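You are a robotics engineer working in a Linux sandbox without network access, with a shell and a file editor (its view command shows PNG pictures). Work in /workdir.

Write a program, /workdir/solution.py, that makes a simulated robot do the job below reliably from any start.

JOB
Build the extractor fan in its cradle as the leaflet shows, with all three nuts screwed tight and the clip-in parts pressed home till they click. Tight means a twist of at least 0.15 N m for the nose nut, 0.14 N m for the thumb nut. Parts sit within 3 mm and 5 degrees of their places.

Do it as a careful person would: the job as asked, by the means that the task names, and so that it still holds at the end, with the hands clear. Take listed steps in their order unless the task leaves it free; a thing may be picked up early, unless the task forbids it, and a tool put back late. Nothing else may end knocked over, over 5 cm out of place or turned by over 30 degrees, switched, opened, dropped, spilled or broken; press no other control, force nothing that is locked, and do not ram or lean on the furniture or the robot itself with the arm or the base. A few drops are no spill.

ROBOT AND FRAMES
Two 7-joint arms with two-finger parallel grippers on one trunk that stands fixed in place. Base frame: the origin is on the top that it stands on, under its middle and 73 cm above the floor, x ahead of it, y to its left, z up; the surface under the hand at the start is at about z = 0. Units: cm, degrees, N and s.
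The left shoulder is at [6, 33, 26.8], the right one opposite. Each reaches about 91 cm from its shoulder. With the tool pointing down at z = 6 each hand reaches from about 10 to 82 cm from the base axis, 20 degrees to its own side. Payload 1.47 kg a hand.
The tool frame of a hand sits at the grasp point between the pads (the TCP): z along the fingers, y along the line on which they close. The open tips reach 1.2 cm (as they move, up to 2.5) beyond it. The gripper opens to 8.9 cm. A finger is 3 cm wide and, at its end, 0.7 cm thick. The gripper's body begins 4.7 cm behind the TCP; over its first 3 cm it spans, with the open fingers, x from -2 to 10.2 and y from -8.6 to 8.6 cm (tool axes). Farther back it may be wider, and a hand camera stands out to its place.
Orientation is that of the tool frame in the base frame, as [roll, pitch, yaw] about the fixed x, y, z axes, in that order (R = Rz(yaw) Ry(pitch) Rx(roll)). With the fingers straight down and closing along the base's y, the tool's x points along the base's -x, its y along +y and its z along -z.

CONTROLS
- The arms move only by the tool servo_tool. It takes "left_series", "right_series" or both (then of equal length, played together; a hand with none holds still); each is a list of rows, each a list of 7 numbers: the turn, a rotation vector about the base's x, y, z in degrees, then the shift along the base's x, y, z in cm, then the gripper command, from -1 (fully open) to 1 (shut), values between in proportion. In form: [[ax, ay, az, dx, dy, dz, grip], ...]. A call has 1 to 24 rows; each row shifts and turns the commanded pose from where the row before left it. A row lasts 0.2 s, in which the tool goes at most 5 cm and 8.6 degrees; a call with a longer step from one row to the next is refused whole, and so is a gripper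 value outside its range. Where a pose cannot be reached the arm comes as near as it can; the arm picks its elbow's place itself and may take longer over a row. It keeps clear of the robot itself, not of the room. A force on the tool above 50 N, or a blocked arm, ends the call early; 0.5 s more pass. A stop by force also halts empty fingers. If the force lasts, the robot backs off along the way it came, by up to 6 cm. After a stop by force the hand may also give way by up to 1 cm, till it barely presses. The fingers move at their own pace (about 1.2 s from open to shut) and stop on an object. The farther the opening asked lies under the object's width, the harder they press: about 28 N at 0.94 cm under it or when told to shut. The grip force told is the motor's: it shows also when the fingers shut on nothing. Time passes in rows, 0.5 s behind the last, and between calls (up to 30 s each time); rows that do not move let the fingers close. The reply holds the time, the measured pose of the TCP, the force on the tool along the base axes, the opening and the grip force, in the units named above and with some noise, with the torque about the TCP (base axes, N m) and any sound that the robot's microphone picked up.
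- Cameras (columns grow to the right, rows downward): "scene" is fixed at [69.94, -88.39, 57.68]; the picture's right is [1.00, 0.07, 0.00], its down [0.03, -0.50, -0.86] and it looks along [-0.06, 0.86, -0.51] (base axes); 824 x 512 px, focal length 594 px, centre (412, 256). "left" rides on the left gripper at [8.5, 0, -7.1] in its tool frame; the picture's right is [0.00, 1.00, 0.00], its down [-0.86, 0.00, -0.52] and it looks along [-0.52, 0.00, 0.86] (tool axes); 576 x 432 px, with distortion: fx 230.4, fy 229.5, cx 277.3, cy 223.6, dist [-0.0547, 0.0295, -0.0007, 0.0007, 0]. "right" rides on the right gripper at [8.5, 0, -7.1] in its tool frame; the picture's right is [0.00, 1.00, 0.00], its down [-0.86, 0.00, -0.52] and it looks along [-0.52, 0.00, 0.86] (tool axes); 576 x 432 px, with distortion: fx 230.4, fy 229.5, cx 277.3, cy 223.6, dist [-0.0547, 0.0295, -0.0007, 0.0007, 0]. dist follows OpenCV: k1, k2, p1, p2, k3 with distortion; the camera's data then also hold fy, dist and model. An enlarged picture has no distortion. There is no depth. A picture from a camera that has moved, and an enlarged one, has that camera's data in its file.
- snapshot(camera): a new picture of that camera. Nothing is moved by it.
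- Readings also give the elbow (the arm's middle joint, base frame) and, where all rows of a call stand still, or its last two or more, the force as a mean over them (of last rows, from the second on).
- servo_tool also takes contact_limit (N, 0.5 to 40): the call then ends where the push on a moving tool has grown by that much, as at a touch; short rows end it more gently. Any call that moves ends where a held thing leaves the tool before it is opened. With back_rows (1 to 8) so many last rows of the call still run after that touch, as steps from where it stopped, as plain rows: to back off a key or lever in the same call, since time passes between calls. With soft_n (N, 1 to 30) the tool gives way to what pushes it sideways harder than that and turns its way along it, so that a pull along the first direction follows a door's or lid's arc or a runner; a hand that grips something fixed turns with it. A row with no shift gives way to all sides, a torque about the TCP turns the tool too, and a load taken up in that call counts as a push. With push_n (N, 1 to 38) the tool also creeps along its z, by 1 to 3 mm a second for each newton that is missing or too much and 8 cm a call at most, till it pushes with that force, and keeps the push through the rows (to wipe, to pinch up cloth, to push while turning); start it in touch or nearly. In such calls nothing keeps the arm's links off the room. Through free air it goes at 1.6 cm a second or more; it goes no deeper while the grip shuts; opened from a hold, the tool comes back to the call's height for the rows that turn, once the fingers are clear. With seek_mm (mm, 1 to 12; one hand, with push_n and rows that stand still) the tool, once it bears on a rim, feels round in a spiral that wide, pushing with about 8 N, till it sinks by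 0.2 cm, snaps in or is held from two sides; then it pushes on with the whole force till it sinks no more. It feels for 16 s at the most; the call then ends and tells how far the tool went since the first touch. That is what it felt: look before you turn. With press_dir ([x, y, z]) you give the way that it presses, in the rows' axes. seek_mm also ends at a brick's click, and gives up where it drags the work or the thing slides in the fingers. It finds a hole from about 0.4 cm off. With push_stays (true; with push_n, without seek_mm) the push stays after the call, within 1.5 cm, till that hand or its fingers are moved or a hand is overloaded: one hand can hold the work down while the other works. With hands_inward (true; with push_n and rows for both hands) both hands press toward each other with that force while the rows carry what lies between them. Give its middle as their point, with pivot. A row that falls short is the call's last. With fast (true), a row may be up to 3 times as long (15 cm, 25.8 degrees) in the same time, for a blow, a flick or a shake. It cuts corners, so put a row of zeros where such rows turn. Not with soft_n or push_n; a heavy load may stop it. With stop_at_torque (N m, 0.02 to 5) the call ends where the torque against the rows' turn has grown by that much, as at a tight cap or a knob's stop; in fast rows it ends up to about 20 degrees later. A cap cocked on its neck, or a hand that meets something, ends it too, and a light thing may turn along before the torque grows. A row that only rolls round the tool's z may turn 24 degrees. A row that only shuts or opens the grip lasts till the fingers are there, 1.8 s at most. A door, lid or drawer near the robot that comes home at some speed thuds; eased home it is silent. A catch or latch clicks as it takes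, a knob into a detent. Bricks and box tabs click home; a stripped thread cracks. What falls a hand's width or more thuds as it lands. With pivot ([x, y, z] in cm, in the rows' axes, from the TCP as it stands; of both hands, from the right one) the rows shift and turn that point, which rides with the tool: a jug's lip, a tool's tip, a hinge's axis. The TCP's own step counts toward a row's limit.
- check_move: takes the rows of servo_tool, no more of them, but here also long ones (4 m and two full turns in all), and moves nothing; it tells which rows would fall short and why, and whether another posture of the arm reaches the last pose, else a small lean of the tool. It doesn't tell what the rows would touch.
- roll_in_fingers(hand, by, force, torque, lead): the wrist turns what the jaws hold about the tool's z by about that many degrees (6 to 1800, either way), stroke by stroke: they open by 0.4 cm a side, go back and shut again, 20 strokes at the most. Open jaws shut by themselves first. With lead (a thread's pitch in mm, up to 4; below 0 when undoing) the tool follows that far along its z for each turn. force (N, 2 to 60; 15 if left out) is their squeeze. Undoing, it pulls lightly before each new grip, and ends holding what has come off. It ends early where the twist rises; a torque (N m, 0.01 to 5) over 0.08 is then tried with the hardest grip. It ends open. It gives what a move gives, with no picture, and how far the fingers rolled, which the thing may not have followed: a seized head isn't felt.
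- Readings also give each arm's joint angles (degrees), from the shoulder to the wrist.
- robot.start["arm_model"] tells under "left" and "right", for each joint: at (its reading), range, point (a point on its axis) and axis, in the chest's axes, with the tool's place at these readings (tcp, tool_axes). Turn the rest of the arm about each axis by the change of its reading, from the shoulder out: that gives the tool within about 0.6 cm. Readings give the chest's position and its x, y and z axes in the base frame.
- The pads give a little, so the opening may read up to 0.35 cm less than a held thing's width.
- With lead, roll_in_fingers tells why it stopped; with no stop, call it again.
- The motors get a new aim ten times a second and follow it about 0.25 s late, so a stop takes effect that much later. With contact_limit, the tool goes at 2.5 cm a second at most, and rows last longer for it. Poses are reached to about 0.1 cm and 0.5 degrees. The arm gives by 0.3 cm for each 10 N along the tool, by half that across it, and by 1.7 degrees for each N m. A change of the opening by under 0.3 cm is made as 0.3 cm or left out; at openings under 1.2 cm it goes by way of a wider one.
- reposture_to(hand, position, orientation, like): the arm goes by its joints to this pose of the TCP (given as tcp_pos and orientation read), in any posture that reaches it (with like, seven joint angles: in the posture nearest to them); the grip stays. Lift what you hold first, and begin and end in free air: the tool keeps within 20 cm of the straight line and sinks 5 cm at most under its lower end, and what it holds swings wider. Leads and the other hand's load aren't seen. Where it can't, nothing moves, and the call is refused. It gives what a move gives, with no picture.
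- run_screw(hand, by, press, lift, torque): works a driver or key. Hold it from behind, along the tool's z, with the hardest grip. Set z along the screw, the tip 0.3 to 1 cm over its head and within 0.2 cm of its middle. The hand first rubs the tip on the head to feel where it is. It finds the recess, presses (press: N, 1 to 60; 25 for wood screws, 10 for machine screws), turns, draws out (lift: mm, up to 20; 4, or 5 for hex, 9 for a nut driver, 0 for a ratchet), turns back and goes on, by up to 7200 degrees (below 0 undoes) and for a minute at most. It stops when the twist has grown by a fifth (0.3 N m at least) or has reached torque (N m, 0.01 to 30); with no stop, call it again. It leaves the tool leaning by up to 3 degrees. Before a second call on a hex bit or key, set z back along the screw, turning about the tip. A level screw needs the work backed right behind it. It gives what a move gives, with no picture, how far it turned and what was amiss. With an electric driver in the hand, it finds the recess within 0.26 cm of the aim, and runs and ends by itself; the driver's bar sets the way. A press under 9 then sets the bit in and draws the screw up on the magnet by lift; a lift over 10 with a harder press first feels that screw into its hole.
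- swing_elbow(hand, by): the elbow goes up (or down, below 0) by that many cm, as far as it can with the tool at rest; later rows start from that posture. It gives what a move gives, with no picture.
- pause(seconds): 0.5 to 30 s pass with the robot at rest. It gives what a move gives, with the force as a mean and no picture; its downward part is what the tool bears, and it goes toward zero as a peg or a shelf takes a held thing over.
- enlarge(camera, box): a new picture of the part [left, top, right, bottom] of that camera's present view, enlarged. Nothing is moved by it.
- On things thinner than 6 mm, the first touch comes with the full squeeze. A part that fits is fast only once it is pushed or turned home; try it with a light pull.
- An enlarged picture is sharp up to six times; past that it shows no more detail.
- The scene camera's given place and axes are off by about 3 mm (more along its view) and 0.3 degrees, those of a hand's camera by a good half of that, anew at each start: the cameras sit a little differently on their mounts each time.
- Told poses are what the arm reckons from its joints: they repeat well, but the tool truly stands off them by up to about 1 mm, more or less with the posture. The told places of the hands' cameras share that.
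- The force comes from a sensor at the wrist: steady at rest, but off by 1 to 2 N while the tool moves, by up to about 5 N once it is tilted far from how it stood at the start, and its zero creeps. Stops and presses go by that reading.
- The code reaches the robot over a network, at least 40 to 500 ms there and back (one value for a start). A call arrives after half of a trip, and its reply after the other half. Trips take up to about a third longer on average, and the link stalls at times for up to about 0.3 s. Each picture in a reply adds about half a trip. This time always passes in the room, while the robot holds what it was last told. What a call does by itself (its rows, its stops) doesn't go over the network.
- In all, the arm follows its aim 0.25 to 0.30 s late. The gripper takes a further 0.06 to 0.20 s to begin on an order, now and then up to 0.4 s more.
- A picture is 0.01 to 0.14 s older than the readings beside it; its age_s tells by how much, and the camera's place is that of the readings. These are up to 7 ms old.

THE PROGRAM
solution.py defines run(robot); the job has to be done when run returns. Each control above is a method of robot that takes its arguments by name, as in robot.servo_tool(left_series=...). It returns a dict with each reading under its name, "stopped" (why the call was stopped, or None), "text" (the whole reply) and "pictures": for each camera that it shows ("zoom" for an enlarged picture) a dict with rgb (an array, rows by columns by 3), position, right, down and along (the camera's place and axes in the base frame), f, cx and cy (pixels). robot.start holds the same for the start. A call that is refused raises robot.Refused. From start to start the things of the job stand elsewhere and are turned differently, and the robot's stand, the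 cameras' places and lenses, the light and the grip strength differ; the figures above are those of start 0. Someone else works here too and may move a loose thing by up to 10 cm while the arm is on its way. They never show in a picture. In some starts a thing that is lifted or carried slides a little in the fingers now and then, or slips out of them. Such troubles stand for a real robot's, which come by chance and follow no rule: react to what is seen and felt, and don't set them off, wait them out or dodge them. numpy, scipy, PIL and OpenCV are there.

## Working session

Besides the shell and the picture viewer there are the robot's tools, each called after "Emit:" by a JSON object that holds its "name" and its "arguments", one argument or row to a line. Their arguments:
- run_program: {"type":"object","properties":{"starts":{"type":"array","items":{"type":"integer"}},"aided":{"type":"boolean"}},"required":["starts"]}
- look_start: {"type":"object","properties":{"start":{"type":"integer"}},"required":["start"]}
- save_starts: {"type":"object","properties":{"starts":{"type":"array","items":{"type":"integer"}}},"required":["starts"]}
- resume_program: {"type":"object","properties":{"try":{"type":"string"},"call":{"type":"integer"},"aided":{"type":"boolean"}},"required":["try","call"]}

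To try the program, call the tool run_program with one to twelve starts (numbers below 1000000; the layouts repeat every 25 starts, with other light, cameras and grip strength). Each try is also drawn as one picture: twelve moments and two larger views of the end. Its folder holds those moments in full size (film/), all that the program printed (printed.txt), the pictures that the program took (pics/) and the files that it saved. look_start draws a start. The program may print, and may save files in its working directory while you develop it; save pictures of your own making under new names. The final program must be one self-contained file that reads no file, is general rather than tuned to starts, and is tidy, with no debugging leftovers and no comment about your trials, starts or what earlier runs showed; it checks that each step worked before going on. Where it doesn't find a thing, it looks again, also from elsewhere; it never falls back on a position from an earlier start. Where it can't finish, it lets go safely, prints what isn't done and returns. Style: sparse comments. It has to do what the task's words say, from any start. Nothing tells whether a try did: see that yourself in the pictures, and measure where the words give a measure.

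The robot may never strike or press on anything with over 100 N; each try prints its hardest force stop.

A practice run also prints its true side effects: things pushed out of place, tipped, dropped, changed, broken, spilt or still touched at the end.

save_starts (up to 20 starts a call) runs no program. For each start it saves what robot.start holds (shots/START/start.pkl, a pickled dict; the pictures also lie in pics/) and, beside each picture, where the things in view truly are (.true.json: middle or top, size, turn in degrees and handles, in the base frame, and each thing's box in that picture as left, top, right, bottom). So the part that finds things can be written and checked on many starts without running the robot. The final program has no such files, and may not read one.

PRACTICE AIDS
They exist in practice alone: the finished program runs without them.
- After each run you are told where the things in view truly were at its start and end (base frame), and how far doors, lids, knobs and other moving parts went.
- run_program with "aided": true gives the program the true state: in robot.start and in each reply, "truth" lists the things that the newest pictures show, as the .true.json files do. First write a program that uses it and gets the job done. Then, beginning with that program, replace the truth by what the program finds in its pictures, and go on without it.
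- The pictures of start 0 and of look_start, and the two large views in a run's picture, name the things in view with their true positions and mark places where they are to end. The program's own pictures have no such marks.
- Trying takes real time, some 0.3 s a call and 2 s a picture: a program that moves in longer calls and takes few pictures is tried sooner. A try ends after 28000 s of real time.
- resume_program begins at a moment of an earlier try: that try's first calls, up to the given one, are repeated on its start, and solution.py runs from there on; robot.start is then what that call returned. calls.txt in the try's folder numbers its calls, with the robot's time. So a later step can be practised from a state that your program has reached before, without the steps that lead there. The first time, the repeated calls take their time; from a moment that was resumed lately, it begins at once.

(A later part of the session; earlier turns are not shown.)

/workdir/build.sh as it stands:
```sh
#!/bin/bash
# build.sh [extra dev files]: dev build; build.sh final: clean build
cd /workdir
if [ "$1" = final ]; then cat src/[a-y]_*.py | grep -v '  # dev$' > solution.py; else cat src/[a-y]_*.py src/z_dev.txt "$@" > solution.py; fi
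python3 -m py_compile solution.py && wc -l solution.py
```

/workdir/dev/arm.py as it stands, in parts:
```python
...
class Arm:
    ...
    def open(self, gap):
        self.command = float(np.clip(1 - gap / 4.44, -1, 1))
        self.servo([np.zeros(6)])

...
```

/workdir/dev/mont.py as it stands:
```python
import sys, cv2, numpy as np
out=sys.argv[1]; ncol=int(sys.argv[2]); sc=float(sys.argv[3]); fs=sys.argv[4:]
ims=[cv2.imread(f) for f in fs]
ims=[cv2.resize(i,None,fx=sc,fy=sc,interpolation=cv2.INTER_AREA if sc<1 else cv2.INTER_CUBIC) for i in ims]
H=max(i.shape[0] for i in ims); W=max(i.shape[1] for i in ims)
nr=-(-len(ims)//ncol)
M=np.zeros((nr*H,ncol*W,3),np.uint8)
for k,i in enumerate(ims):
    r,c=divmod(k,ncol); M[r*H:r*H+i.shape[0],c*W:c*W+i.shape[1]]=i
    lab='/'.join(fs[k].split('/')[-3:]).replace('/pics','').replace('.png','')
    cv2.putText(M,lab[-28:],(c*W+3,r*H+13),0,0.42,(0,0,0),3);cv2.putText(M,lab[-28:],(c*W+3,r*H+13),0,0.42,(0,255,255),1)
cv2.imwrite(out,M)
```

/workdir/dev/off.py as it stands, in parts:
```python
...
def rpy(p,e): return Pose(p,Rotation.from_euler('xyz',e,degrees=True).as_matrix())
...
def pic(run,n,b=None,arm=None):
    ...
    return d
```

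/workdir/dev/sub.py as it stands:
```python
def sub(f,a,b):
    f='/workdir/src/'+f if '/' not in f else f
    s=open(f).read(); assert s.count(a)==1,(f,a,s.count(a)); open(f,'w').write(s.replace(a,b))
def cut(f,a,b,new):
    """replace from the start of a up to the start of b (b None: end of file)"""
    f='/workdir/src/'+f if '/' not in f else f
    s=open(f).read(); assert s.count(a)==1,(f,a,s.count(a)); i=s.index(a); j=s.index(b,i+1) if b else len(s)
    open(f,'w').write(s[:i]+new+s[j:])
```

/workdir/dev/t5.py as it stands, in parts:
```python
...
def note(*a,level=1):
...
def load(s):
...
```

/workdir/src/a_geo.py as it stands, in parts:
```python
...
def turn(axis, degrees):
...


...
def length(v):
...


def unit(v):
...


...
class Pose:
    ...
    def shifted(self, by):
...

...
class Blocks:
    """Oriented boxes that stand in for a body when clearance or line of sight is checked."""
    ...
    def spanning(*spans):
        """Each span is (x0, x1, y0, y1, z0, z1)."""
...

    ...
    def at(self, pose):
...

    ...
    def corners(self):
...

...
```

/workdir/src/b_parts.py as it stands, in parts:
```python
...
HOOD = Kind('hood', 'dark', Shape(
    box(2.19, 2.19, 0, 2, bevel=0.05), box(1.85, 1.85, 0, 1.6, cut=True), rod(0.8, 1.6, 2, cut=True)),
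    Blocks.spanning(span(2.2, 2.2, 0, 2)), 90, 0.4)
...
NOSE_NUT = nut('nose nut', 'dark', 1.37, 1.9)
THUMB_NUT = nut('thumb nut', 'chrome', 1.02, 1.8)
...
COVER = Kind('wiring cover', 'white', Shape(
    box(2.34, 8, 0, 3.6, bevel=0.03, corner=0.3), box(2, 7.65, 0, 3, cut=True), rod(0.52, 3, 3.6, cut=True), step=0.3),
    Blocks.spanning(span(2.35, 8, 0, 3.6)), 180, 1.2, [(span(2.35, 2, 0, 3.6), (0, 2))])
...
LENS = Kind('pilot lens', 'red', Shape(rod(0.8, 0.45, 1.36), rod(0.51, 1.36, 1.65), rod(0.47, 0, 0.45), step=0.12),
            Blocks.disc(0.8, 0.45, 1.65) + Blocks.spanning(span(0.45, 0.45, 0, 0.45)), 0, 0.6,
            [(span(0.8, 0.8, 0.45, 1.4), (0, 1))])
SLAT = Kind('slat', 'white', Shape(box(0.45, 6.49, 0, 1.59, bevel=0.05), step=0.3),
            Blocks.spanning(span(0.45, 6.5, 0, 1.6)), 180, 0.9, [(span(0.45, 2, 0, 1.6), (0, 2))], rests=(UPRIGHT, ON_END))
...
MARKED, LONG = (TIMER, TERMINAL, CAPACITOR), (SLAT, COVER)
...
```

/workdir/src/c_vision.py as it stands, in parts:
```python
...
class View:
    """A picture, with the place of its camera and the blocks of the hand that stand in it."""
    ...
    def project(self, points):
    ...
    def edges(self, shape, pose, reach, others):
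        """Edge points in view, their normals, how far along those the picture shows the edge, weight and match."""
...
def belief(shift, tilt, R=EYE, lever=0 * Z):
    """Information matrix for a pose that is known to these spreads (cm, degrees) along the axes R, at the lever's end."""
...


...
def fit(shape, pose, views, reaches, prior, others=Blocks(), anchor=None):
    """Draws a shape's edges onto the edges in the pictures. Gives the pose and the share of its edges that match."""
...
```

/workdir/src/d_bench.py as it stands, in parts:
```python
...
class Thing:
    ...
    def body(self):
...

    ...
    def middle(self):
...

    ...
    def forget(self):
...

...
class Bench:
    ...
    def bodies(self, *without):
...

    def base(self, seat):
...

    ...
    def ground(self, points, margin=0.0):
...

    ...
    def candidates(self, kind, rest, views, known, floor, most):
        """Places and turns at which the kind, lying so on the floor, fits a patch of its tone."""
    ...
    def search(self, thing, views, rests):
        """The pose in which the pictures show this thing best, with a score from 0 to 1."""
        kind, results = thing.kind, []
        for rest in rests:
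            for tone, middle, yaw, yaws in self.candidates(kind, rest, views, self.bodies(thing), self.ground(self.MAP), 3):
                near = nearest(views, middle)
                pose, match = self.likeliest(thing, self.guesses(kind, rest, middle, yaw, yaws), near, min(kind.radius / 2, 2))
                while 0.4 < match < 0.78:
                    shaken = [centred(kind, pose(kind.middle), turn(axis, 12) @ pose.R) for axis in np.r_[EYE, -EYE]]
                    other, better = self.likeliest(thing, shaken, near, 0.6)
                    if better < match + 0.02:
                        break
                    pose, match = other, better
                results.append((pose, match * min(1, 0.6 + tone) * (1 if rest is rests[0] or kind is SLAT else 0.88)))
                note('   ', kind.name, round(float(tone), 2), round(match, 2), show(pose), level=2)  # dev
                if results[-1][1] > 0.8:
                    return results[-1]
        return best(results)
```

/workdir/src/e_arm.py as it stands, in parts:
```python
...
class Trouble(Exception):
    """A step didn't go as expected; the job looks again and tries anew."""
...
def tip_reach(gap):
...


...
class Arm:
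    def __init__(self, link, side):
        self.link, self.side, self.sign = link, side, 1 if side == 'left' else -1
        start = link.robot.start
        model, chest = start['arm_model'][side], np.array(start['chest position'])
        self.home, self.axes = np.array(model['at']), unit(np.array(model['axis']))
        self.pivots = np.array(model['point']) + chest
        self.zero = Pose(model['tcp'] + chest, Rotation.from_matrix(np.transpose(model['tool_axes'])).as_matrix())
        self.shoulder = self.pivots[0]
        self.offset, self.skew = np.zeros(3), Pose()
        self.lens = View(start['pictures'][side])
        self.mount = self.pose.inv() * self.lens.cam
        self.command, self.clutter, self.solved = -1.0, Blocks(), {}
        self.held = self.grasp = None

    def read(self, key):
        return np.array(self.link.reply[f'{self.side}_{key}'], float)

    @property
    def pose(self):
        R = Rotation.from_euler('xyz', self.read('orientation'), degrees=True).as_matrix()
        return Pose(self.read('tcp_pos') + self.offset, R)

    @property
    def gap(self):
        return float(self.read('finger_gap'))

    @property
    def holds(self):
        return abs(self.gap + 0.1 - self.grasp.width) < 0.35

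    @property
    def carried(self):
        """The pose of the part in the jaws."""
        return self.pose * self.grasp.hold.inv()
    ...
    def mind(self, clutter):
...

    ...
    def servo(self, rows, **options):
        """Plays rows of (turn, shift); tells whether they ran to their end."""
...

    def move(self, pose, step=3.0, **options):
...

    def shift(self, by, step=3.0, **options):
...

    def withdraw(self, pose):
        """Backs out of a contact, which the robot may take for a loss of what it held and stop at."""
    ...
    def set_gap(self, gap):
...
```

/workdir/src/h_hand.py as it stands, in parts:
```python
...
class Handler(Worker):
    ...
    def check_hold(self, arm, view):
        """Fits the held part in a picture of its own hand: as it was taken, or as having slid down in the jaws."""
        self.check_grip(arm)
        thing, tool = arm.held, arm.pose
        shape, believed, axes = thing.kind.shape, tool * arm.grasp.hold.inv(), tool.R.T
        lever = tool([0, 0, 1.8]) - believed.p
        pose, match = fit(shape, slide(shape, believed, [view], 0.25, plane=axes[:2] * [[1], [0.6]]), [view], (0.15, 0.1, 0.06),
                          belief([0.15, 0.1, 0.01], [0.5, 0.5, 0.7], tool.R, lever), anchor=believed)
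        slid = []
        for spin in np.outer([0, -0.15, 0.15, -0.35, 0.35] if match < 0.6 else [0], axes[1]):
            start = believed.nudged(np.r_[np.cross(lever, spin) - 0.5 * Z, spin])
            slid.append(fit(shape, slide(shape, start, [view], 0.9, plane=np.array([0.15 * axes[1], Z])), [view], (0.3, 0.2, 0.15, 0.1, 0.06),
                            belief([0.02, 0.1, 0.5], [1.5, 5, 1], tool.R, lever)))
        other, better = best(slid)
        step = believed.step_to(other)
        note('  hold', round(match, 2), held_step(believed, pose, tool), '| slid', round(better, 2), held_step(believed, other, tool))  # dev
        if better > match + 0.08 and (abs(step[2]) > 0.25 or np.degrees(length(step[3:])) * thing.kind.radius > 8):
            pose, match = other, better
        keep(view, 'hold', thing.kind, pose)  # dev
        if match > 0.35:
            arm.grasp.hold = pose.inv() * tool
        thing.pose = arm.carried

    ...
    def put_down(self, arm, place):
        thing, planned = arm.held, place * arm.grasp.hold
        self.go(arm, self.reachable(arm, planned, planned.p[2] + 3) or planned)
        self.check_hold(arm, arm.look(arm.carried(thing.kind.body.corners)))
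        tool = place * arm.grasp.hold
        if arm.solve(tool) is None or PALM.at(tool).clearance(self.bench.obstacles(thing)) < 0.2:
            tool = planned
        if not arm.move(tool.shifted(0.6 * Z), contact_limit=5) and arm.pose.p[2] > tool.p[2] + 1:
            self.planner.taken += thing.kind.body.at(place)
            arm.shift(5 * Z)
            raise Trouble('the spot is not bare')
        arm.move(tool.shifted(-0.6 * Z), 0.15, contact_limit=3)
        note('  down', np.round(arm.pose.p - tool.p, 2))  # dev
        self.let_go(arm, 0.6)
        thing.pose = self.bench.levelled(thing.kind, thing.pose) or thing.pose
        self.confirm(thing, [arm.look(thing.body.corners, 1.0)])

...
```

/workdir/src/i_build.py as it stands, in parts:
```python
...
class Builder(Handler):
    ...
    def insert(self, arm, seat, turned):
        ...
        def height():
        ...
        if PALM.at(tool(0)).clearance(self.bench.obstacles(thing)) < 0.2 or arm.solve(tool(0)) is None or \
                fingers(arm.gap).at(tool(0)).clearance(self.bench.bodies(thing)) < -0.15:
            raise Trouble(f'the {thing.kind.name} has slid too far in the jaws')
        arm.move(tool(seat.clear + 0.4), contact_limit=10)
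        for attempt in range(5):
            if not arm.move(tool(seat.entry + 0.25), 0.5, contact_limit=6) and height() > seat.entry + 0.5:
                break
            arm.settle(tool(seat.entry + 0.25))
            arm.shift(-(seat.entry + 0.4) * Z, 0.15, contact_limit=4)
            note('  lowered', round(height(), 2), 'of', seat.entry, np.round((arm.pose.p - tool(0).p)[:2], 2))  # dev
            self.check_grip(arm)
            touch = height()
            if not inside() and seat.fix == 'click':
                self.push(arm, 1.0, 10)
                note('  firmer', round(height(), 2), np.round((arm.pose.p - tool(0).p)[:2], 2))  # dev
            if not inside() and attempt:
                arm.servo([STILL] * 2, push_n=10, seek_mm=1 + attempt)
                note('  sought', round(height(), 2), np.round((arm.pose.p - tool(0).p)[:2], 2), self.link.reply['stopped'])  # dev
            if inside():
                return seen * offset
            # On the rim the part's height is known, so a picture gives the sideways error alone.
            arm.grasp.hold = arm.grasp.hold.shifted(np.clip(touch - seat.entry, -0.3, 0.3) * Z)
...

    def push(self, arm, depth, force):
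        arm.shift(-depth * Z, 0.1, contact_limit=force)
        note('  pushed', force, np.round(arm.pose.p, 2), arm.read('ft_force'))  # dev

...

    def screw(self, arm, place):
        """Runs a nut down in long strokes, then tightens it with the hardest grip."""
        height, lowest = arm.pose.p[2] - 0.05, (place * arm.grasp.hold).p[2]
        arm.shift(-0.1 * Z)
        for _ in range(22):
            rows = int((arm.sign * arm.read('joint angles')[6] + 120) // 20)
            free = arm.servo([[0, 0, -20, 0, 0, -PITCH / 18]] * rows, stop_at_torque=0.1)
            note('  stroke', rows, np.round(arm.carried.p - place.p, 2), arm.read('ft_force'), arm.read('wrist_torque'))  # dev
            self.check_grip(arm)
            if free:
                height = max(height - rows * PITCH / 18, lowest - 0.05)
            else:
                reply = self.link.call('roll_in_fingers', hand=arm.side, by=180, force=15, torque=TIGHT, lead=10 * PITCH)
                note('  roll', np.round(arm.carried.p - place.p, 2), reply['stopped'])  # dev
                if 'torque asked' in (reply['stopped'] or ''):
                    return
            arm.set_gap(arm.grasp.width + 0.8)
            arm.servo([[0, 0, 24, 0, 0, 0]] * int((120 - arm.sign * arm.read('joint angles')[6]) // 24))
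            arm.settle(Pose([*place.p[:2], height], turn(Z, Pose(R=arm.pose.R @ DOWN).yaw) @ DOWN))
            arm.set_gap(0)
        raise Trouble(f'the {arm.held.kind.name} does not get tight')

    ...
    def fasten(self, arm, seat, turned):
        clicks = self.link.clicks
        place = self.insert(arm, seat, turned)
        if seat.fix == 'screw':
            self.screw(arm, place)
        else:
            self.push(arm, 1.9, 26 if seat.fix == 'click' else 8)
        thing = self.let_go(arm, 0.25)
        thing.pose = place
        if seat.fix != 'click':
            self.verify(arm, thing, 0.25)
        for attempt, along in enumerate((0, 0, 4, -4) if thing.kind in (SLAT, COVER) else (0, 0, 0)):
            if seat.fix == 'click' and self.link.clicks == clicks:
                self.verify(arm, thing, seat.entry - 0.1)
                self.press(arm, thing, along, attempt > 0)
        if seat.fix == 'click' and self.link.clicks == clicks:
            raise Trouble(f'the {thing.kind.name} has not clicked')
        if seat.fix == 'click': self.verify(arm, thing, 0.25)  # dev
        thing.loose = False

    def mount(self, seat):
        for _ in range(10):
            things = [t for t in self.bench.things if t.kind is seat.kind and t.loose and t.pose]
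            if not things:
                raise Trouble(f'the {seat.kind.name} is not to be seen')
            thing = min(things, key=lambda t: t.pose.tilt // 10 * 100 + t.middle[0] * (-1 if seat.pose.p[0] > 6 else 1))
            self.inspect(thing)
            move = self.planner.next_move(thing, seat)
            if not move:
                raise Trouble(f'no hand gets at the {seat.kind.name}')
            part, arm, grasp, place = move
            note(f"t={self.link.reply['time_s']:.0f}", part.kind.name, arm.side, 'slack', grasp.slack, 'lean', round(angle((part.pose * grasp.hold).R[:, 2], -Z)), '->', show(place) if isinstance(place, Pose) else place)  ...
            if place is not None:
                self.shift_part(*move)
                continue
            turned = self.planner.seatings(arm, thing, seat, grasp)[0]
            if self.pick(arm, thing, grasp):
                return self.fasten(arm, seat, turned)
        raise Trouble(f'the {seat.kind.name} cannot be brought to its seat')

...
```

```bash
cd /workdir && cat > dev/e14.py <<'EOF'
def run(robot):
    def show_all(r, tag):
        print(tag, r['time_s'], {k: r[k] for k in r if k.startswith('right_') and k.split('_',1)[1] in ('tcp_pos','finger_gap','grasp_force','ft_force')}, r.get('stopped'), [l for l in r['text'].splitlines() if l.startswith('heard')])
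    show_all(robot.start, 'start')
    r = robot.servo_tool(right_series=[[0,0,0,0,0,2.9,1]]*5); show_all(r, 'raise')
    for k in range(5):
        robot.snapshot(camera='scene')
    show_all(robot.pause(seconds=1), 'end')
    robot.snapshot(camera='scene')
EOF
./build.sh dev/e14.py; sed -n 405,416p runs/027_start29/calls.txt; ls runs/027_start29/film
```

```text
1711 solution.py
405 750.6 s servo_tool
406 754.1 s reposture_to
407 756.0 s reposture_to
408 756.4 s enlarge
409 759.2 s servo_tool
410 761.2 s servo_tool
411 763.5 s servo_tool
412 765.9 s servo_tool
413 767.6 s servo_tool
414 769.5 s servo_tool
415 769.8 s snapshot
416 770.2 s snapshot
00_0s.png
01_35s.png
02_77s.png
03_132s.png
04_188s.png
05_268s.png
06_374s.png
07_516s.png
08_709s.png
09_770s.png
10_772s.png
11_775s.png
```

Emit:
{"name": "resume_program", "arguments": {
  "try": "024_start29",
  "call": 412
}}

```text
start 29: the program ran to its end; ended at 773 s after 8 calls; force stops 0; side effects: none; picture: runs/028_start29/film.png
truly, at the start (base frame, cm): fan motor middle [49.8, 8.0, 4.9], turned 90.0 degrees; impeller middle [38.3, 13.5, 2.6], turned -8.0 degrees; front frame middle [42.3, -29.5, 3.4], turned 90.0 degrees; motor hood middle [48.5, 14.8, 2.2], turned -127.0 degrees; nose nut middle [62.5, 15.2, 2.2], turned -121.0 degrees; terminal block middle [39.1, -41.9, 2.0], turned 58.0 degrees; capacitor middle [62.3, -32.5, 2.1], turned 34.0 degrees; timer module middle [49.4, -43.4, 1.8], turned 41.0 degrees; wiring cover middle [57.3, -29.5, 3.0], turned 90.0 degrees; pilot lens middle [54.7, -43.5, 2.0], turned 89.0 degrees; thumb nut middle [58.3, 12.0, 2.1], turned 90.0 degrees; thumb nut middle [57.6, 16.6, 2.1], turned 113.0 degrees; grille slat middle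 [57.3, 27.5, 2.0], turned 90.0 degrees; grille slat middle [52.8, 27.5, 2.0], turned 90.0 degrees; grille slat middle [48.3, 27.5, 2.0], turned 90.0 degrees; grille slat middle [43.8, 27.5, 2.0], turned 90.0 degrees
truly, at the end (base frame, cm): fan motor middle [50.3, -7.5, 5.6], turned 1.0 degrees; impeller middle [50.3, -7.6, 6.9], turned -33.0 degrees; front frame middle [42.3, -29.5, 3.4], turned 90.0 degrees; motor hood middle [50.3, -7.5, 4.3], turned 90.0 degrees; nose nut middle [50.3, -7.5, 9.2], turned -163.0 degrees; terminal block middle [39.7, -12.1, 8.4], turned 90.0 degrees; capacitor middle [39.7, -7.5, 8.6], turned 111.0 degrees; timer module middle [39.7, -3.1, 8.6], turned -90.0 degrees; wiring cover middle [67.1, -29.1, 2.3], turned 85.0 degrees; pilot lens middle [54.7, -43.5, 2.0], turned 89.0 degrees; thumb nut middle [58.3, 12.0, 2.1], turned 90.0 degrees; thumb nut middle [57.6, 16.6, 2.1], turned 113.0 degrees; grille slat middle [57.3, 27.5, 2.0], turned 90.0 degrees; grille slat middle [52.8, 27.5, 2.0], turned 90.0 degrees; grille slat middle [48.3, 27.5, 2.0], turned 90.0 degrees; grille slat middle [43.8, 27.5, 2.0], turned 90.0 degrees
start 765.9 {'right_tcp_pos': [57.34, -29.5, 8.77], 'right_ft_force': [0.2, 0.2, -0.6], 'right_finger_gap': 4.64, 'right_grasp_force': 27.6} None []
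raise 768.0 {'right_tcp_pos': [57.29, -29.54, 23.15], 'right_ft_force': [-0.1, -0.2, 0.0], 'right_finger_gap': 0.48, 'right_grasp_force': 1.6} stopped in row 5 (right hand): the held thing left the tool; the commanded pose is now the measured one ['heard: thud']
end 772.3 {'right_tcp_pos': [57.29, -29.54, 23.12], 'right_ft_force': [0.0, 0.0, -0.5], 'right_finger_gap': 0.0, 'right_grasp_force': 21.2} None []
```

```bash
cd /workdir && python3 dev/mont.py /tmp/m.png 2 0.9 runs/028_start29/film/09* runs/028_start29/film/10* $(ls runs/028_start29/pics/*scene.png | sed -n '1p;$p') && ls runs/028_start29/film
```

```text
00_0s.png
01_35s.png
02_66s.png
03_132s.png
04_188s.png
05_268s.png
06_333s.png
07_462s.png
08_639s.png
09_769s.png
10_770s.png
11_773s.png
```

View /tmp/m.png

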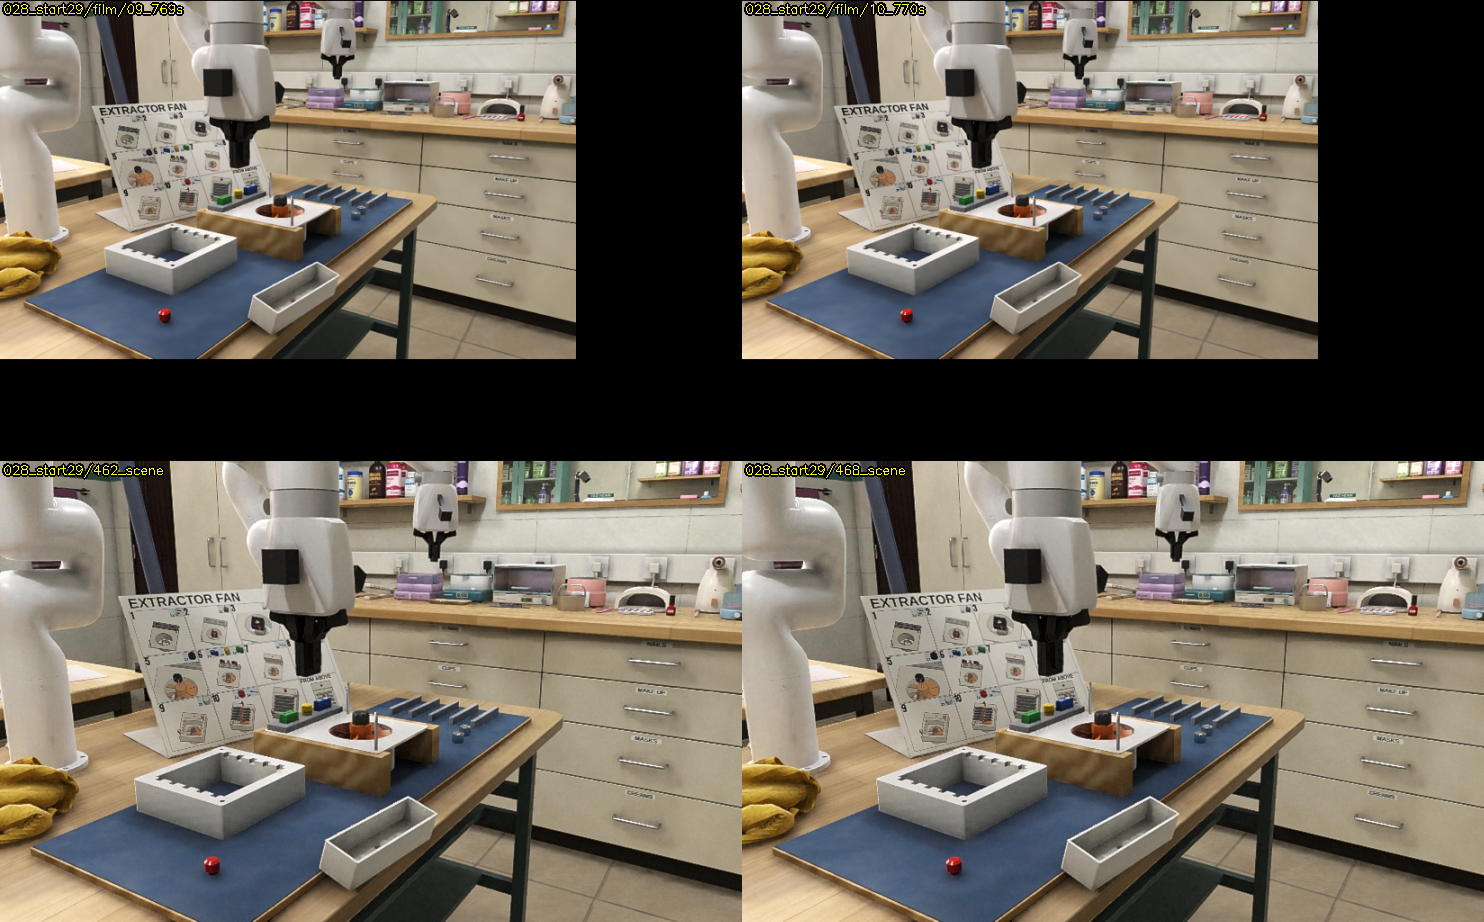

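```bash
cd /workdir
python3 - <<'EOF'
exec(open('/workdir/dev/sub.py').read())
cut('i_build.py','    def push(self, arm, depth, force):','    def screw(','''    def push(self, arm, most):
        """From a touch, pushes down in stages till a click or this force. The arm gives sideways, which is made good."""
        inward, clicks = unit((arm.shoulder - arm.pose.p) * [1, 1, 0]), self.link.clicks
        for _ in range(9):
            depth = min(0.6, (most - arm.force[2]) / 16)
            if depth < 0.1 or self.link.clicks > clicks:
                break
            arm.shift(depth * (0.35 * inward - Z) + arm.force * [1, 1, 0] / 35, 0.15)
            note('   pushed', most, np.round(arm.pose.p, 2), np.round(arm.force, 1), arm.read('wrist_torque'))  # dev

    def wiggle(self, arm, along):
        """Works a long part to and fro under load, so that an end on the rim drops in."""
        moves = (np.r_[0, 0, 0, 0.15 * along], np.r_[0.6 * Z, 0, 0, 0])
        arm.servo([k * move for move in moves for k in (1, 1, 0, -1, -1, -1, -1, 0, 1, 1)])
        note('   wiggled', np.round(arm.pose.p, 2), np.round(arm.force, 1), arm.read('wrist_torque'))  # dev

    def press(self, arm, thing, along):
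        """Presses a part home with the fingertips, that far along its y from its middle."""
        gap = 2.0 if thing.kind is HOOD else 0.0
        spot = thing.middle + along * thing.pose.R[:, 1]
        tool = Pose([*spot[:2], thing.body.corners[:, 2].max() + tip_reach(gap)], arm.pose.R)
        arm.set_gap(gap)
        arm.move(tool.shifted(1.5 * Z), contact_limit=10)
        arm.tare()
        arm.move(tool.shifted(-0.3 * Z), 0.2, contact_limit=4)
        note('  pressing', np.round(arm.pose.p - tool.p, 2))  # dev
        self.push(arm, 46)
        arm.withdraw(tool.shifted(6 * Z))

''')
sub('e_arm.py','''    @property
    def holds(self):''','''    @property
    def force(self):
        return self.read('ft_force') - self.unloaded

    def tare(self):
        self.unloaded = self.read('ft_force')

    @property
    def holds(self):''')
sub('e_arm.py','self.offset, self.skew = np.zeros(3), Pose()','self.offset, self.skew, self.unloaded = np.zeros(3), Pose(), np.zeros(3)')
sub('i_build.py','''            arm.shift(-(seat.entry + 0.4) * Z, 0.15, contact_limit=4)
            note('  lowered', round(height(), 2), 'of', seat.entry, np.round((arm.pose.p - tool(0).p)[:2], 2))  # dev
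''','''            arm.tare()
            arm.shift(-(seat.entry + 0.5) * Z, 0.15, contact_limit=4)
            note('  lowered', round(height(), 2), 'of', seat.entry, np.round((arm.pose.p - tool(0).p)[:2], 2), np.round(arm.force, 1), arm.read('wrist_torque'))  # dev
''')
sub('i_build.py','self.push(arm, 1.0, 10)','self.push(arm, 11)')
sub('i_build.py','''        else:
            self.push(arm, 1.9, 26 if seat.fix == 'click' else 8)
''','''        elif seat.fix == 'set':
            arm.move((place * arm.grasp.hold).shifted(-0.7 * Z), 0.15, contact_limit=8)
        else:
            for force in (12, 26):
                if self.link.clicks == clicks:
                    self.push(arm, force)
                if self.link.clicks == clicks and seat.kind in LONG and force < 20:
                    self.wiggle(arm, place.R[:, 1])
''')
sub('i_build.py','''        for attempt, along in enumerate((0, 0, 4, -4) if thing.kind in (SLAT, COVER) else (0, 0, 0)):''','''        for along in (0, 4, -4) if thing.kind in LONG else (0, 0):''')
sub('i_build.py','self.press(arm, thing, along, attempt > 0)','self.press(arm, thing, along)')
sub('i_build.py','''            thing = min(things, key=lambda t: t.pose.tilt // 10 * 100 + t.middle[0] * (-1 if seat.pose.p[0] > 6 else 1))
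''','''            goal = (self.bench.base(seat).pose * seat.pose).p
            thing = min(things, key=lambda t: (length(t.middle - goal) > 4, t.pose.tilt // 10,
                                               t.middle[0] * (-1 if seat.pose.p[0] > 6 else 1)))
''')
sub('i_build.py','''            if not move:
                raise''','''            if not move:
                thing.forget()
                raise''')
sub('h_hand.py','''                          belief([0.15, 0.1, 0.01], [0.5, 0.5, 0.7], tool.R, lever), anchor=believed)''','''                          belief([0.01 if thing.kind is SLAT else 0.15, 0.1, 0.01], [0.5, 0.5, 0.7], tool.R, lever), anchor=believed)''')
sub('h_hand.py','''        note('  down', np.round(arm.pose.p - tool.p, 2))  # dev
''','''        note('  down', np.round(arm.pose.p - tool.p, 2))  # dev
        if length(arm.pose.p - tool.p) > 1.5:
            raise Trouble(f'the {thing.kind.name} has not come down on the mat')
''')
sub('d_bench.py','''        kind, results = thing.kind, []
''','''        kind, known, results = thing.kind, self.bodies(thing) + self.clutter[:1], []
''')
sub('d_bench.py','self.candidates(kind, rest, views, self.bodies(thing), self.ground(self.MAP), 3)','self.candidates(kind, rest, views, known, self.ground(self.MAP), 3)')
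EOF
./build.sh; grep -h -A1 "took slat" runs/024_start*/log.txt | grep hold | cut -c1-120 | head -30; cat dev/t5.py
```

```text
1734 solution.py
  hold 0.86 [-0.05  0.01 -0.  ] [ 0.  -0.2 -0.2] | slid 0.86 [0.   0.02 0.17] [ 0.  -2.  -0.2]
  hold 0.88 [-0.24  0.02 -0.  ] [-0.  -0.1 -0.4] | slid 0.81 [0.   0.02 0.26] [ 0.  -0.4 -0.4]
  hold 0.85 [0.08 0.01 0.  ] [ 0.   0.  -0.3] | slid 0.79 [-0.    0.02  0.36] [ 0.   0.1 -0.2]
  hold 0.82 [0.12 0.08 0.  ] [-0.  -0.   0.1] | slid 0.72 [0.   0.09 0.51] [-0.   0.6  0.1]
  hold 0.84 [ 0.09  0.09 -0.  ] [-0.  -0.  -0.1] | slid 0.84 [0.   0.1  0.17] [-0.  -1.1 -0.1]
  hold 0.8 [0.11 0.1  0.  ] [-0.  -0.   0.1] | slid 0.84 [-0.    0.04  0.65] [-0.   0.2  0.3]
  hold 0.77 [-0.03 -0.03  0.  ] [ 0.   0.1 -0.1] | slid 0.75 [-0.   -0.02 -0.04] [0.  0.3 0.1]
  hold 0.79 [-0.06 -0.04 -0.  ] [ 0.   0.  -0.2] | slid 0.82 [-0.   -0.04 -0.15] [ 0.   0.9 -0.2]
  hold 0.74 [ 0.01 -0.01  0.  ] [ 0.   0.1 -0.1] | slid 0.75 [ 0.   -0.01  0.02] [ 0.   0.  -0.2]
  hold 0.77 [-0.05 -0.01 -0.  ] [-0. -0. -0.] | slid 0.74 [-0.   -0.01  0.14] [-0.  -1.5 -0. ]
  hold 0.83 [ 0.01  0.08 -0.  ] [-0.  -0.1 -0.4] | slid 0.83 [0.   0.08 0.02] [ 0.  -0.4 -0.4]
  hold 0.85 [-0.03  0.15  0.  ] [ 0.   0.1 -0.4] | slid 0.82 [-0.    0.15 -0.1 ] [ 0.1  0.7 -0.4]
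  hold 0.84 [-0.05  0.16  0.  ] [-0.   0.1 -0.2] | slid 0.84 [-0.    0.17 -0.1 ] [ 0.   0.8 -0.3]
  hold 0.84 [-0.06  0.08  0.  ] [-0.   0.2 -0.4] | slid 0.82 [-0.    0.08 -0.13] [-0.2  1.1 -0.4]
  hold 0.79 [-0.03  0.07 -0.  ] [-0.  -0.1 -0.5] | slid 0.83 [-0.    0.06 -0.07] [-0.6 -0.  -0.5]
  hold 0.86 [0.11 0.02 0.  ] [-0.   0.1  0.1] | slid 0.85 [0.   0.04 0.3 ] [ 0.  -1.9  0.3]
  hold 0.83 [0.04 0.05 0.  ] [ 0.   0.1 -0. ] | slid 0.8 [0.   0.05 0.09] [-0.  -0.2  0. ]
  hold 0.89 [ 0.09  0.03 -0.  ] [-0.  -0.   0.1] | slid 0.85 [0.   0.03 0.15] [ 0.  -0.9  0.1]
  hold 0.84 [0.03 0.02 0.  ] [ 0.   0.2 -0.1] | slid 0.82 [0.   0.02 0.07] [-0.   0.1 -0.1]
  hold 0.89 [0.09 0.03 0.  ] [0.  0.1 0.1] | slid 0.86 [0.   0.03 0.18] [ 0.  -0.9  0.1]
exec(open('/workdir/dev/t1.py').read().split("if __name__")[0])
VERB='-v' in sys.argv
def note(*a,level=1):
    if level<=1 or VERB: print(*a)
def load(s):
    f=sorted(glob.glob(f'/workdir/runs/01[78]_start{s}/log.pkl'))[-1]
    H,P=pickle.load(open(f,'rb'))
    b=Bench(); b.housing.pose=Pose(*H); b.mat.pose=b.housing.pose*MAT_UNDER_HOUSING
    return b,[View(p,Blocks(*p['hand'])) for p in P]
def one(s):
    b,V=load(s); T=truth(s); out=[]; t0=time.time()
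    for th in b.things:
        p,sc=b.search(th,V,th.kind.rests[:1+(th.kind is SLAT)])
        if p is None: out.append(f'{th.kind.name} NONE'); continue
        if sc>0.3: th.pose=p
        c=p((th.kind.body.corners.min(0)+th.kind.body.corners.max(0))/2); tt=min([t for k,t in T if k is th.kind],key=lambda t:length(t['centre']-c))
        e=length(tt['centre']-c); dt=p.tilt-tt['tilt']
        if th.kind is SLAT and e>3 and sc>.6: continue
        if e>.35 or sc<.7 or abs(dt)>4 or VERB: out.append(f"{th.kind.name} score {sc:.2f} err {e:.2f} tilt {p.tilt:.0f}/{tt['tilt']} at {tt['centre']}")
    b.find_clutter(V)
    return f'start {s} {time.time()-t0:.1f}s\n'+'\n'.join('   '+o for o in out)
if __name__=='__main__':
    from multiprocessing import Pool
    S=[int(a) for a in sys.argv[1:] if a.isdigit()]
    cv2.setNumThreads(1)
    with Pool(2) as p:
        for r in p.imap(one,S): print(r,flush=True)
```

```bash
cd /workdir && time python3 dev/t5.py 0 1 2 3 4 5 6 7 8 9 10 11 2>&1 | cut -c1-160; echo '{"resume": "/workdir/runs/024_start29/ck07.pkl", "stop": 9}' > dev/cfg.json; cat > dev/e15.py <<'EOF'
_res = resumed
def resumed(b):
    b = _res(b)
    c=b.bench.clutter[:1]; R=c.axes[0].T; foot=c.mid[0]-R@[-3.8,0,16.5]; P=Pose(foot,R@turn(Y,38))
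    board = Blocks.spanning((-1, 0, -21.3, 21.3, 0, 30.3), (-10, 0, -21.3, 21.3, 0, 20))
    b.bench.clutter=board.at(P*Pose([-0.3, 0, 0.4], turn(Y, -30)))+b.bench.clutter[1:]
    for a in b.arms: a.mind(b.bench.clutter)
    next(t for t in b.bench.things if t.kind is COVER).forget()
    return b
EOF
./build.sh dev/e15.py
```

```text
start 0 13.2s
   pilot lens score 0.69 err 0.08 tilt 0/0 at [66.3, -40.5, 2.0]
start 1 11.4s

start 2 11.8s

start 3 11.4s

start 4 10.1s

start 5 20.5s

start 6 10.8s

start 7 11.6s

start 8 10.8s

start 9 12.4s

start 10 12.2s

start 11 11.8s
   timer module score 0.80 err 0.09 tilt 108/69 at [69.9, -39.7, 1.5]
1743 solution.py
real	1m20.669s
user	2m26.050s
sys	0m1.080s
```

Emit:
{"name": "resume_program", "arguments": {
  "try": "028_start29",
  "call": 419
}}

```text
start 29: the program ran to its end; ended at 1035 s after 160 calls; force stops 0; side effects: none; picture: runs/029_start29/film.png
truly, at the start (base frame, cm): fan motor middle [49.8, 8.0, 4.9], turned 90.0 degrees; impeller middle [38.3, 13.5, 2.6], turned -8.0 degrees; front frame middle [42.3, -29.5, 3.4], turned 90.0 degrees; motor hood middle [48.5, 14.8, 2.2], turned -127.0 degrees; nose nut middle [62.5, 15.2, 2.2], turned -121.0 degrees; terminal block middle [39.1, -41.9, 2.0], turned 58.0 degrees; capacitor middle [62.3, -32.5, 2.1], turned 34.0 degrees; timer module middle [49.4, -43.4, 1.8], turned 41.0 degrees; wiring cover middle [57.3, -29.5, 3.0], turned 90.0 degrees; pilot lens middle [54.7, -43.5, 2.0], turned 89.0 degrees; thumb nut middle [58.3, 12.0, 2.1], turned 90.0 degrees; thumb nut middle [57.6, 16.6, 2.1], turned 113.0 degrees; grille slat middle [57.3, 27.5, 2.0], turned 90.0 degrees; grille slat middle [52.8, 27.5, 2.0], turned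 90.0 degrees; grille slat middle [48.3, 27.5, 2.0], turned 90.0 degrees; grille slat middle [43.8, 27.5, 2.0], turned 90.0 degrees
truly, at the end (base frame, cm): impeller middle [50.3, -7.6, 6.9], turned -33.0 degrees; front frame middle [42.3, -29.5, 3.4], turned 90.0 degrees; nose nut middle [50.3, -7.5, 9.2], turned -163.0 degrees; terminal block middle [39.7, -12.1, 8.4], turned 90.0 degrees; capacitor middle [39.7, -7.5, 8.5], turned 111.0 degrees; timer module middle [39.7, -3.1, 8.5], turned -90.0 degrees; wiring cover middle [46.2, 11.4, 3.0], turned 30.0 degrees; pilot lens middle [54.7, -43.5, 2.0], turned 89.0 degrees; thumb nut middle [58.3, 12.0, 2.1], turned 90.0 degrees; thumb nut middle [57.6, 16.6, 2.1], turned 113.0 degrees; grille slat middle [57.3, 27.5, 2.0], turned 90.0 degrees; grille slat middle [52.8, 27.5, 2.0], turned 90.0 degrees; grille slat middle [48.3, 27.5, 2.0], turned 90.0 degrees; grille slat middle [43.8, 27.5, 2.0], turned 90.0 degrees; grille slat middle [39.3, 27.5, 2.0], turned 90.0 degrees; small yellow t-shirt middle [19.3, -47.9, 2.8], its own corners (two of the hem, then the upper outer ends) [[25.6, -49.7, 0.2], [22.7, -41.0, 0.2], [19.7, -38.3, 0.1], [23.7, -56.1, 0.1]], the middle of its top edge [9.3, -45.8, 0.2], 20% lying open
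truly, parts that move: teal gift box inner wall turns from 90 (shut) to 0 (open) degrees: -0 at the start, -0 to -0 on the way, -0 at the end
Stopped: the wiring cover does not go in. Not fitted: wiring cover, front frame, thumb nut, thumb nut, pilot lens, slat, slat, slat, slat, slat
```

```bash
cd /workdir && cut -c1-200 runs/029_start29/log.txt | head -90
```

```text
== step 7 wiring cover call 405 t=774
found wiring cover 0.88 [ 66.52 -29.18   0.66] [  1.7 -14.6 174.5]
  confirm wiring cover 0.86 [ 66.55 -29.18   0.62] [  1.3 -14.9 174.7] [ 0.03  0.   -0.05]
t=787 wiring cover right slack 0.6 lean 15 -> [47.2  11.43  1.19] [  0.    0.  174.8]
  confirm wiring cover 0.84 [ 66.3  -29.11   0.56] [  1.4 -19.1 174.4] [-0.24  0.07 -0.05]
  took wiring cover right 4.68 4.7
  hold 0.71 [0.06 0.03 0.  ] [ 0.  -0.2  0.3] | slid 0.83 [-0.01  0.04  0.13] [0.  0.1 0.2]
  down [0.05 0.   0.04]
  confirm wiring cover 0.85 [47.25 11.34  1.21] [  0.    0.  174.8] [-0.01 -0.1   0.02]
t=818 wiring cover left slack 0.6 lean 0 -> None
  confirm wiring cover 0.87 [47.24 11.31  1.19] [ -0.   -0.  174.9] [-0.01 -0.03 -0.01]
  took wiring cover left 4.64 4.7
  hold 0.83 [-0.01  0.09  0.  ] [ 0.   0.2 -0.2] | slid 0.79 [-0.01  0.09  0.08] [ 0.1  0.7 -0.1]
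  base 0.94 [-0.03  0.01 -0.01] [-0.09  0.03  0.13]
TROUBLE the wiring cover does not go in
  hold 0.83 [ 0.03 -0.1  -0.  ] [-0. -0.  0.] | slid 0.61 [0.01 0.   0.31] [ 0.2 -1.5  0.5]
  down [ 0.07 -0.1   0.  ]
  confirm wiring cover 0.87 [46.29 11.32  1.19] [ -0.    0.  119.8] [ 0.02 -0.01 -0.  ]
t=864 wiring cover left slack 0.6 lean 0 -> None
  confirm wiring cover 0.86 [46.27 11.33  1.19] [ -0.    0.  119.8] [-0.02  0.01  0.  ]
  took wiring cover left 4.68 4.7
  hold 0.79 [-0.06  0.1   0.  ] [0.1 0.  0.1] | slid 0.62 [-0.    0.02  0.38] [-0.3 -1.8 -0.5]
  base 0.95 [-0.01  0.03 -0.  ] [-0.06  0.05  0.15]
TROUBLE the wiring cover does not go in
  hold 0.83 [ 0.06 -0.11  0.  ] [-0.1  0.  -0.1] | slid 0.67 [0.01 0.09 0.32] [ 0.  -1.2 -0.5]
  down [0.02 0.01 0.02]
  confirm wiring cover 0.86 [46.23 11.42  1.2 ] [ -0.    0.  120.2] [ 0.   -0.02  0.01]
t=905 wiring cover left slack 0.6 lean 0 -> None
  confirm wiring cover 0.86 [46.23 11.43  1.19] [  0.    0.  120.2] [-0.    0.01 -0.01]
  took wiring cover left 4.64 4.7
  hold 0.42 [ 0.15  0.17 -0.  ] [ 0.1  0.  -0.1] | slid 0.78 [0.01 0.12 1.63] [ 0.1 -0.1 -0.1]
  base 0.94 [-0.02 -0.01 -0.  ] [-0.02  0.09  0.14]
TROUBLE the wiring cover does not go in
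  hold 0.81 [ 0.05 -0.07 -0.  ] [-0.  0. -0.] | slid 0.65 [ 0.01 -0.07  0.12] [-0.1  0.6 -0.1]
  down [-0.   -0.01 -0.04]
  confirm wiring cover 0.86 [46.22 11.36  1.19] [  0.    0.  120.5] [ 0.02 -0.06 -0.  ]
t=946 wiring cover left slack 0.6 lean 0 -> None
  confirm wiring cover 0.87 [46.23 11.35  1.19] [  0.    0.  120.5] [ 0.01 -0.01 -0.  ]
  took wiring cover left 4.64 4.7
  hold 0.82 [-0.03  0.1  -0.  ] [ 0.   0.  -0.1] | slid 0.56 [-0.   -0.01  0.27] [-0.1 -1.3 -0.6]
  base 0.96 [-0.04 -0.02 -0.01] [-0.06  0.04  0.13]
TROUBLE the wiring cover does not go in
    stopped: reposture_to stopped (left hand): the held thing left the tool; the commanded pose is now the measured one
    ['heard: thud']
TROUBLE the left arm was stopped on its way
found wiring cover 0.87 [46.42 11.22  1.12] [  0.    0.  120.5]
t=986 wiring cover left slack 0.6 lean 0 -> None
  confirm wiring cover 0.87 [46.41 11.27  1.19] [  0.    0.  120.5] [-0.    0.04  0.07]
  took wiring cover left 4.64 4.7
  hold 0.82 [-0.07  0.15 -0.  ] [ 0.1  0.1 -0. ] | slid 0.41 [-0.    0.02  0.28] [-0.3 -1.3 -0.3]
  base 0.92 [-0.03  0.01 -0.01] [-0.07  0.05  0.15]
TROUBLE the wiring cover does not go in
  hold 0.83 [-0.01 -0.19 -0.  ] [-0.1  0.1 -0. ] | slid 0.65 [-0.   -0.05  0.34] [ 0.3 -0.2 -0. ]
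  down [ 0.03 -0.02  0.01]
  confirm wiring cover 0.87 [46.16 11.41  1.19] [  0.   0. 120.] [-0.08 -0.   -0.  ]
```

```bash
cd /workdir && echo '{}' > dev/cfg.json && ./build.sh && cat > dev/t7.py <<'EOF'
exec(open('/workdir/dev/off.py').read())
import re,glob
def flipped(kind,pose):
    c=(kind.body.corners.min(0)+kind.body.corners.max(0))/2
    R=pose.R@turn(Y,180); return Pose(pose(c)-R@c,R)
def count(kind,pose,v):
    m=v.edges(kind.shape,pose,0.08,Blocks())[4]; return m.sum(),len(m)
KINDS={k.name:k for k in (HOOD,COVER,NOSE_NUT,THUMB_NUT,LENS)}
for run in sys.argv[1:]:
    cams={int(f[-13:-10]):json.load(open(f)) for f in sorted(glob.glob(f'/workdir/runs/{run}/pics/*_zoom.json'))}
    seen=set()
    for l in open(f'/workdir/runs/{run}/log.txt'):
        m=re.match(r'  confirm (.*?) (0\.\d+) \[(.*?)\] \[(.*?)\]',l)
        if not m or m[1] not in KINDS or float(m[2])<.6: continue
        kind=KINDS[m[1]]; pose=rpy([float(x) for x in m[3].split()],[float(x) for x in m[4].split()])
        for n,d in cams.items():
            w=pose(kind.middle)-d['position']
            if n in seen or length(w)>27: continue
            p=pic(run,n); v=View(p)
            if length(v.project(pose(kind.middle))-v.size/2)>110: continue
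            pr=belief([1,1,.1],[1,1,20])
            a,ma=fit(kind.shape,pose,[v],(.3,.2,.12,.08),pr)
            if ma<.55: continue
            seen.add(n)
            b,mb=fit(kind.shape,flipped(kind,a),[v],(.3,.2,.12,.08),pr)
            print(run[-2:],n,kind.name,f'up {ma:.2f} flip {mb:.2f}','counts %.0f/%d %.0f/%d'%(*count(kind,a,v),*count(kind,b,v)))
EOF
python3 dev/t7.py 029_start29 024_start33 024_start35 024_start28 024_start26 024_start30 024_start31 | sort -k3,3 -s
```

```text
1734 solution.py
33 103 hood up 0.91 flip 0.70 counts 213/227 229/323
35 102 hood up 0.88 flip 0.53 counts 208/228 174/323
28 90 hood up 0.89 flip 0.52 counts 207/228 170/323
33 197 nose nut up 0.67 flip 0.65 counts 74/104 77/115
35 182 nose nut up 0.71 flip 0.60 counts 75/103 72/115
28 149 nose nut up 0.69 flip 0.60 counts 74/103 73/115
33 516 pilot lens up 0.90 flip 0.82 counts 102/109 95/110
33 359 pilot lens up 0.62 flip 0.62 counts 76/117 74/114
33 530 pilot lens up 0.88 flip 0.81 counts 100/108 93/110
33 805 pilot lens up 0.88 flip 0.78 counts 101/109 90/111
35 824 pilot lens up 0.85 flip 0.72 counts 97/109 83/111
35 826 pilot lens up 0.85 flip 0.78 counts 102/114 91/112
35 828 pilot lens up 0.93 flip 0.79 counts 111/114 94/111
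35 831 pilot lens up 0.88 flip 0.75 counts 100/109 87/111
28 755 pilot lens up 0.82 flip 0.71 counts 92/108 82/111
33 581 thumb nut up 0.65 flip 0.75 counts 57/82 74/93
33 684 thumb nut up 0.70 flip 0.74 counts 64/82 74/94
33 695 thumb nut up 0.74 flip 0.74 counts 66/82 74/94
33 701 thumb nut up 0.66 flip 0.71 counts 59/81 71/94
35 574 thumb nut up 0.78 flip 0.75 counts 67/81 73/93
35 691 thumb nut up 0.62 flip 0.71 counts 55/81 70/93
28 536 thumb nut up 0.72 flip 0.69 counts 62/81 68/93
28 631 thumb nut up 0.73 flip 0.66 counts 64/83 67/95
28 635 thumb nut up 0.73 flip 0.67 counts 63/82 67/94
28 638 thumb nut up 0.72 flip 0.70 counts 62/81 68/93
28 650 thumb nut up 0.67 flip 0.67 counts 58/81 66/93
28 655 thumb nut up 0.72 flip 0.69 counts 61/81 67/93
29 500 wiring cover up 0.74 flip 0.91 counts 115/161 268/289
29 524 wiring cover up 0.66 flip 0.86 counts 108/161 254/289
29 527 wiring cover up 0.76 flip 0.92 counts 122/161 271/289
29 552 wiring cover up 0.70 flip 0.85 counts 110/161 250/289
29 555 wiring cover up 0.65 flip 0.86 counts 106/161 254/289
29 580 wiring cover up 0.77 flip 0.92 counts 123/161 271/289
29 583 wiring cover up 0.76 flip 0.92 counts 122/161 270/289
29 608 wiring cover up 0.65 flip 0.86 counts 107/161 253/289
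29 633 wiring cover up 0.75 flip 0.92 counts 119/161 270/289
29 574 wiring cover up 0.69 flip 0.49 counts 114/161 145/289
33 533 wiring cover up 0.89 flip 0.46 counts 146/161 134/289
35 524 wiring cover up 0.93 flip 0.49 counts 153/161 144/289
28 480 wiring cover up 0.95 flip 0.49 counts 158/161 144/289Traceback (most recent call last):
  File "/workdir/dev/t7.py", line 19, in <module>
    p=pic(run,n); v=View(p)
  File "<string>", line 22, in pic
FileNotFoundError: [Errno 2] No such file or directory: '/workdir/runs/024_start26/pics/010_zoom.json'
```

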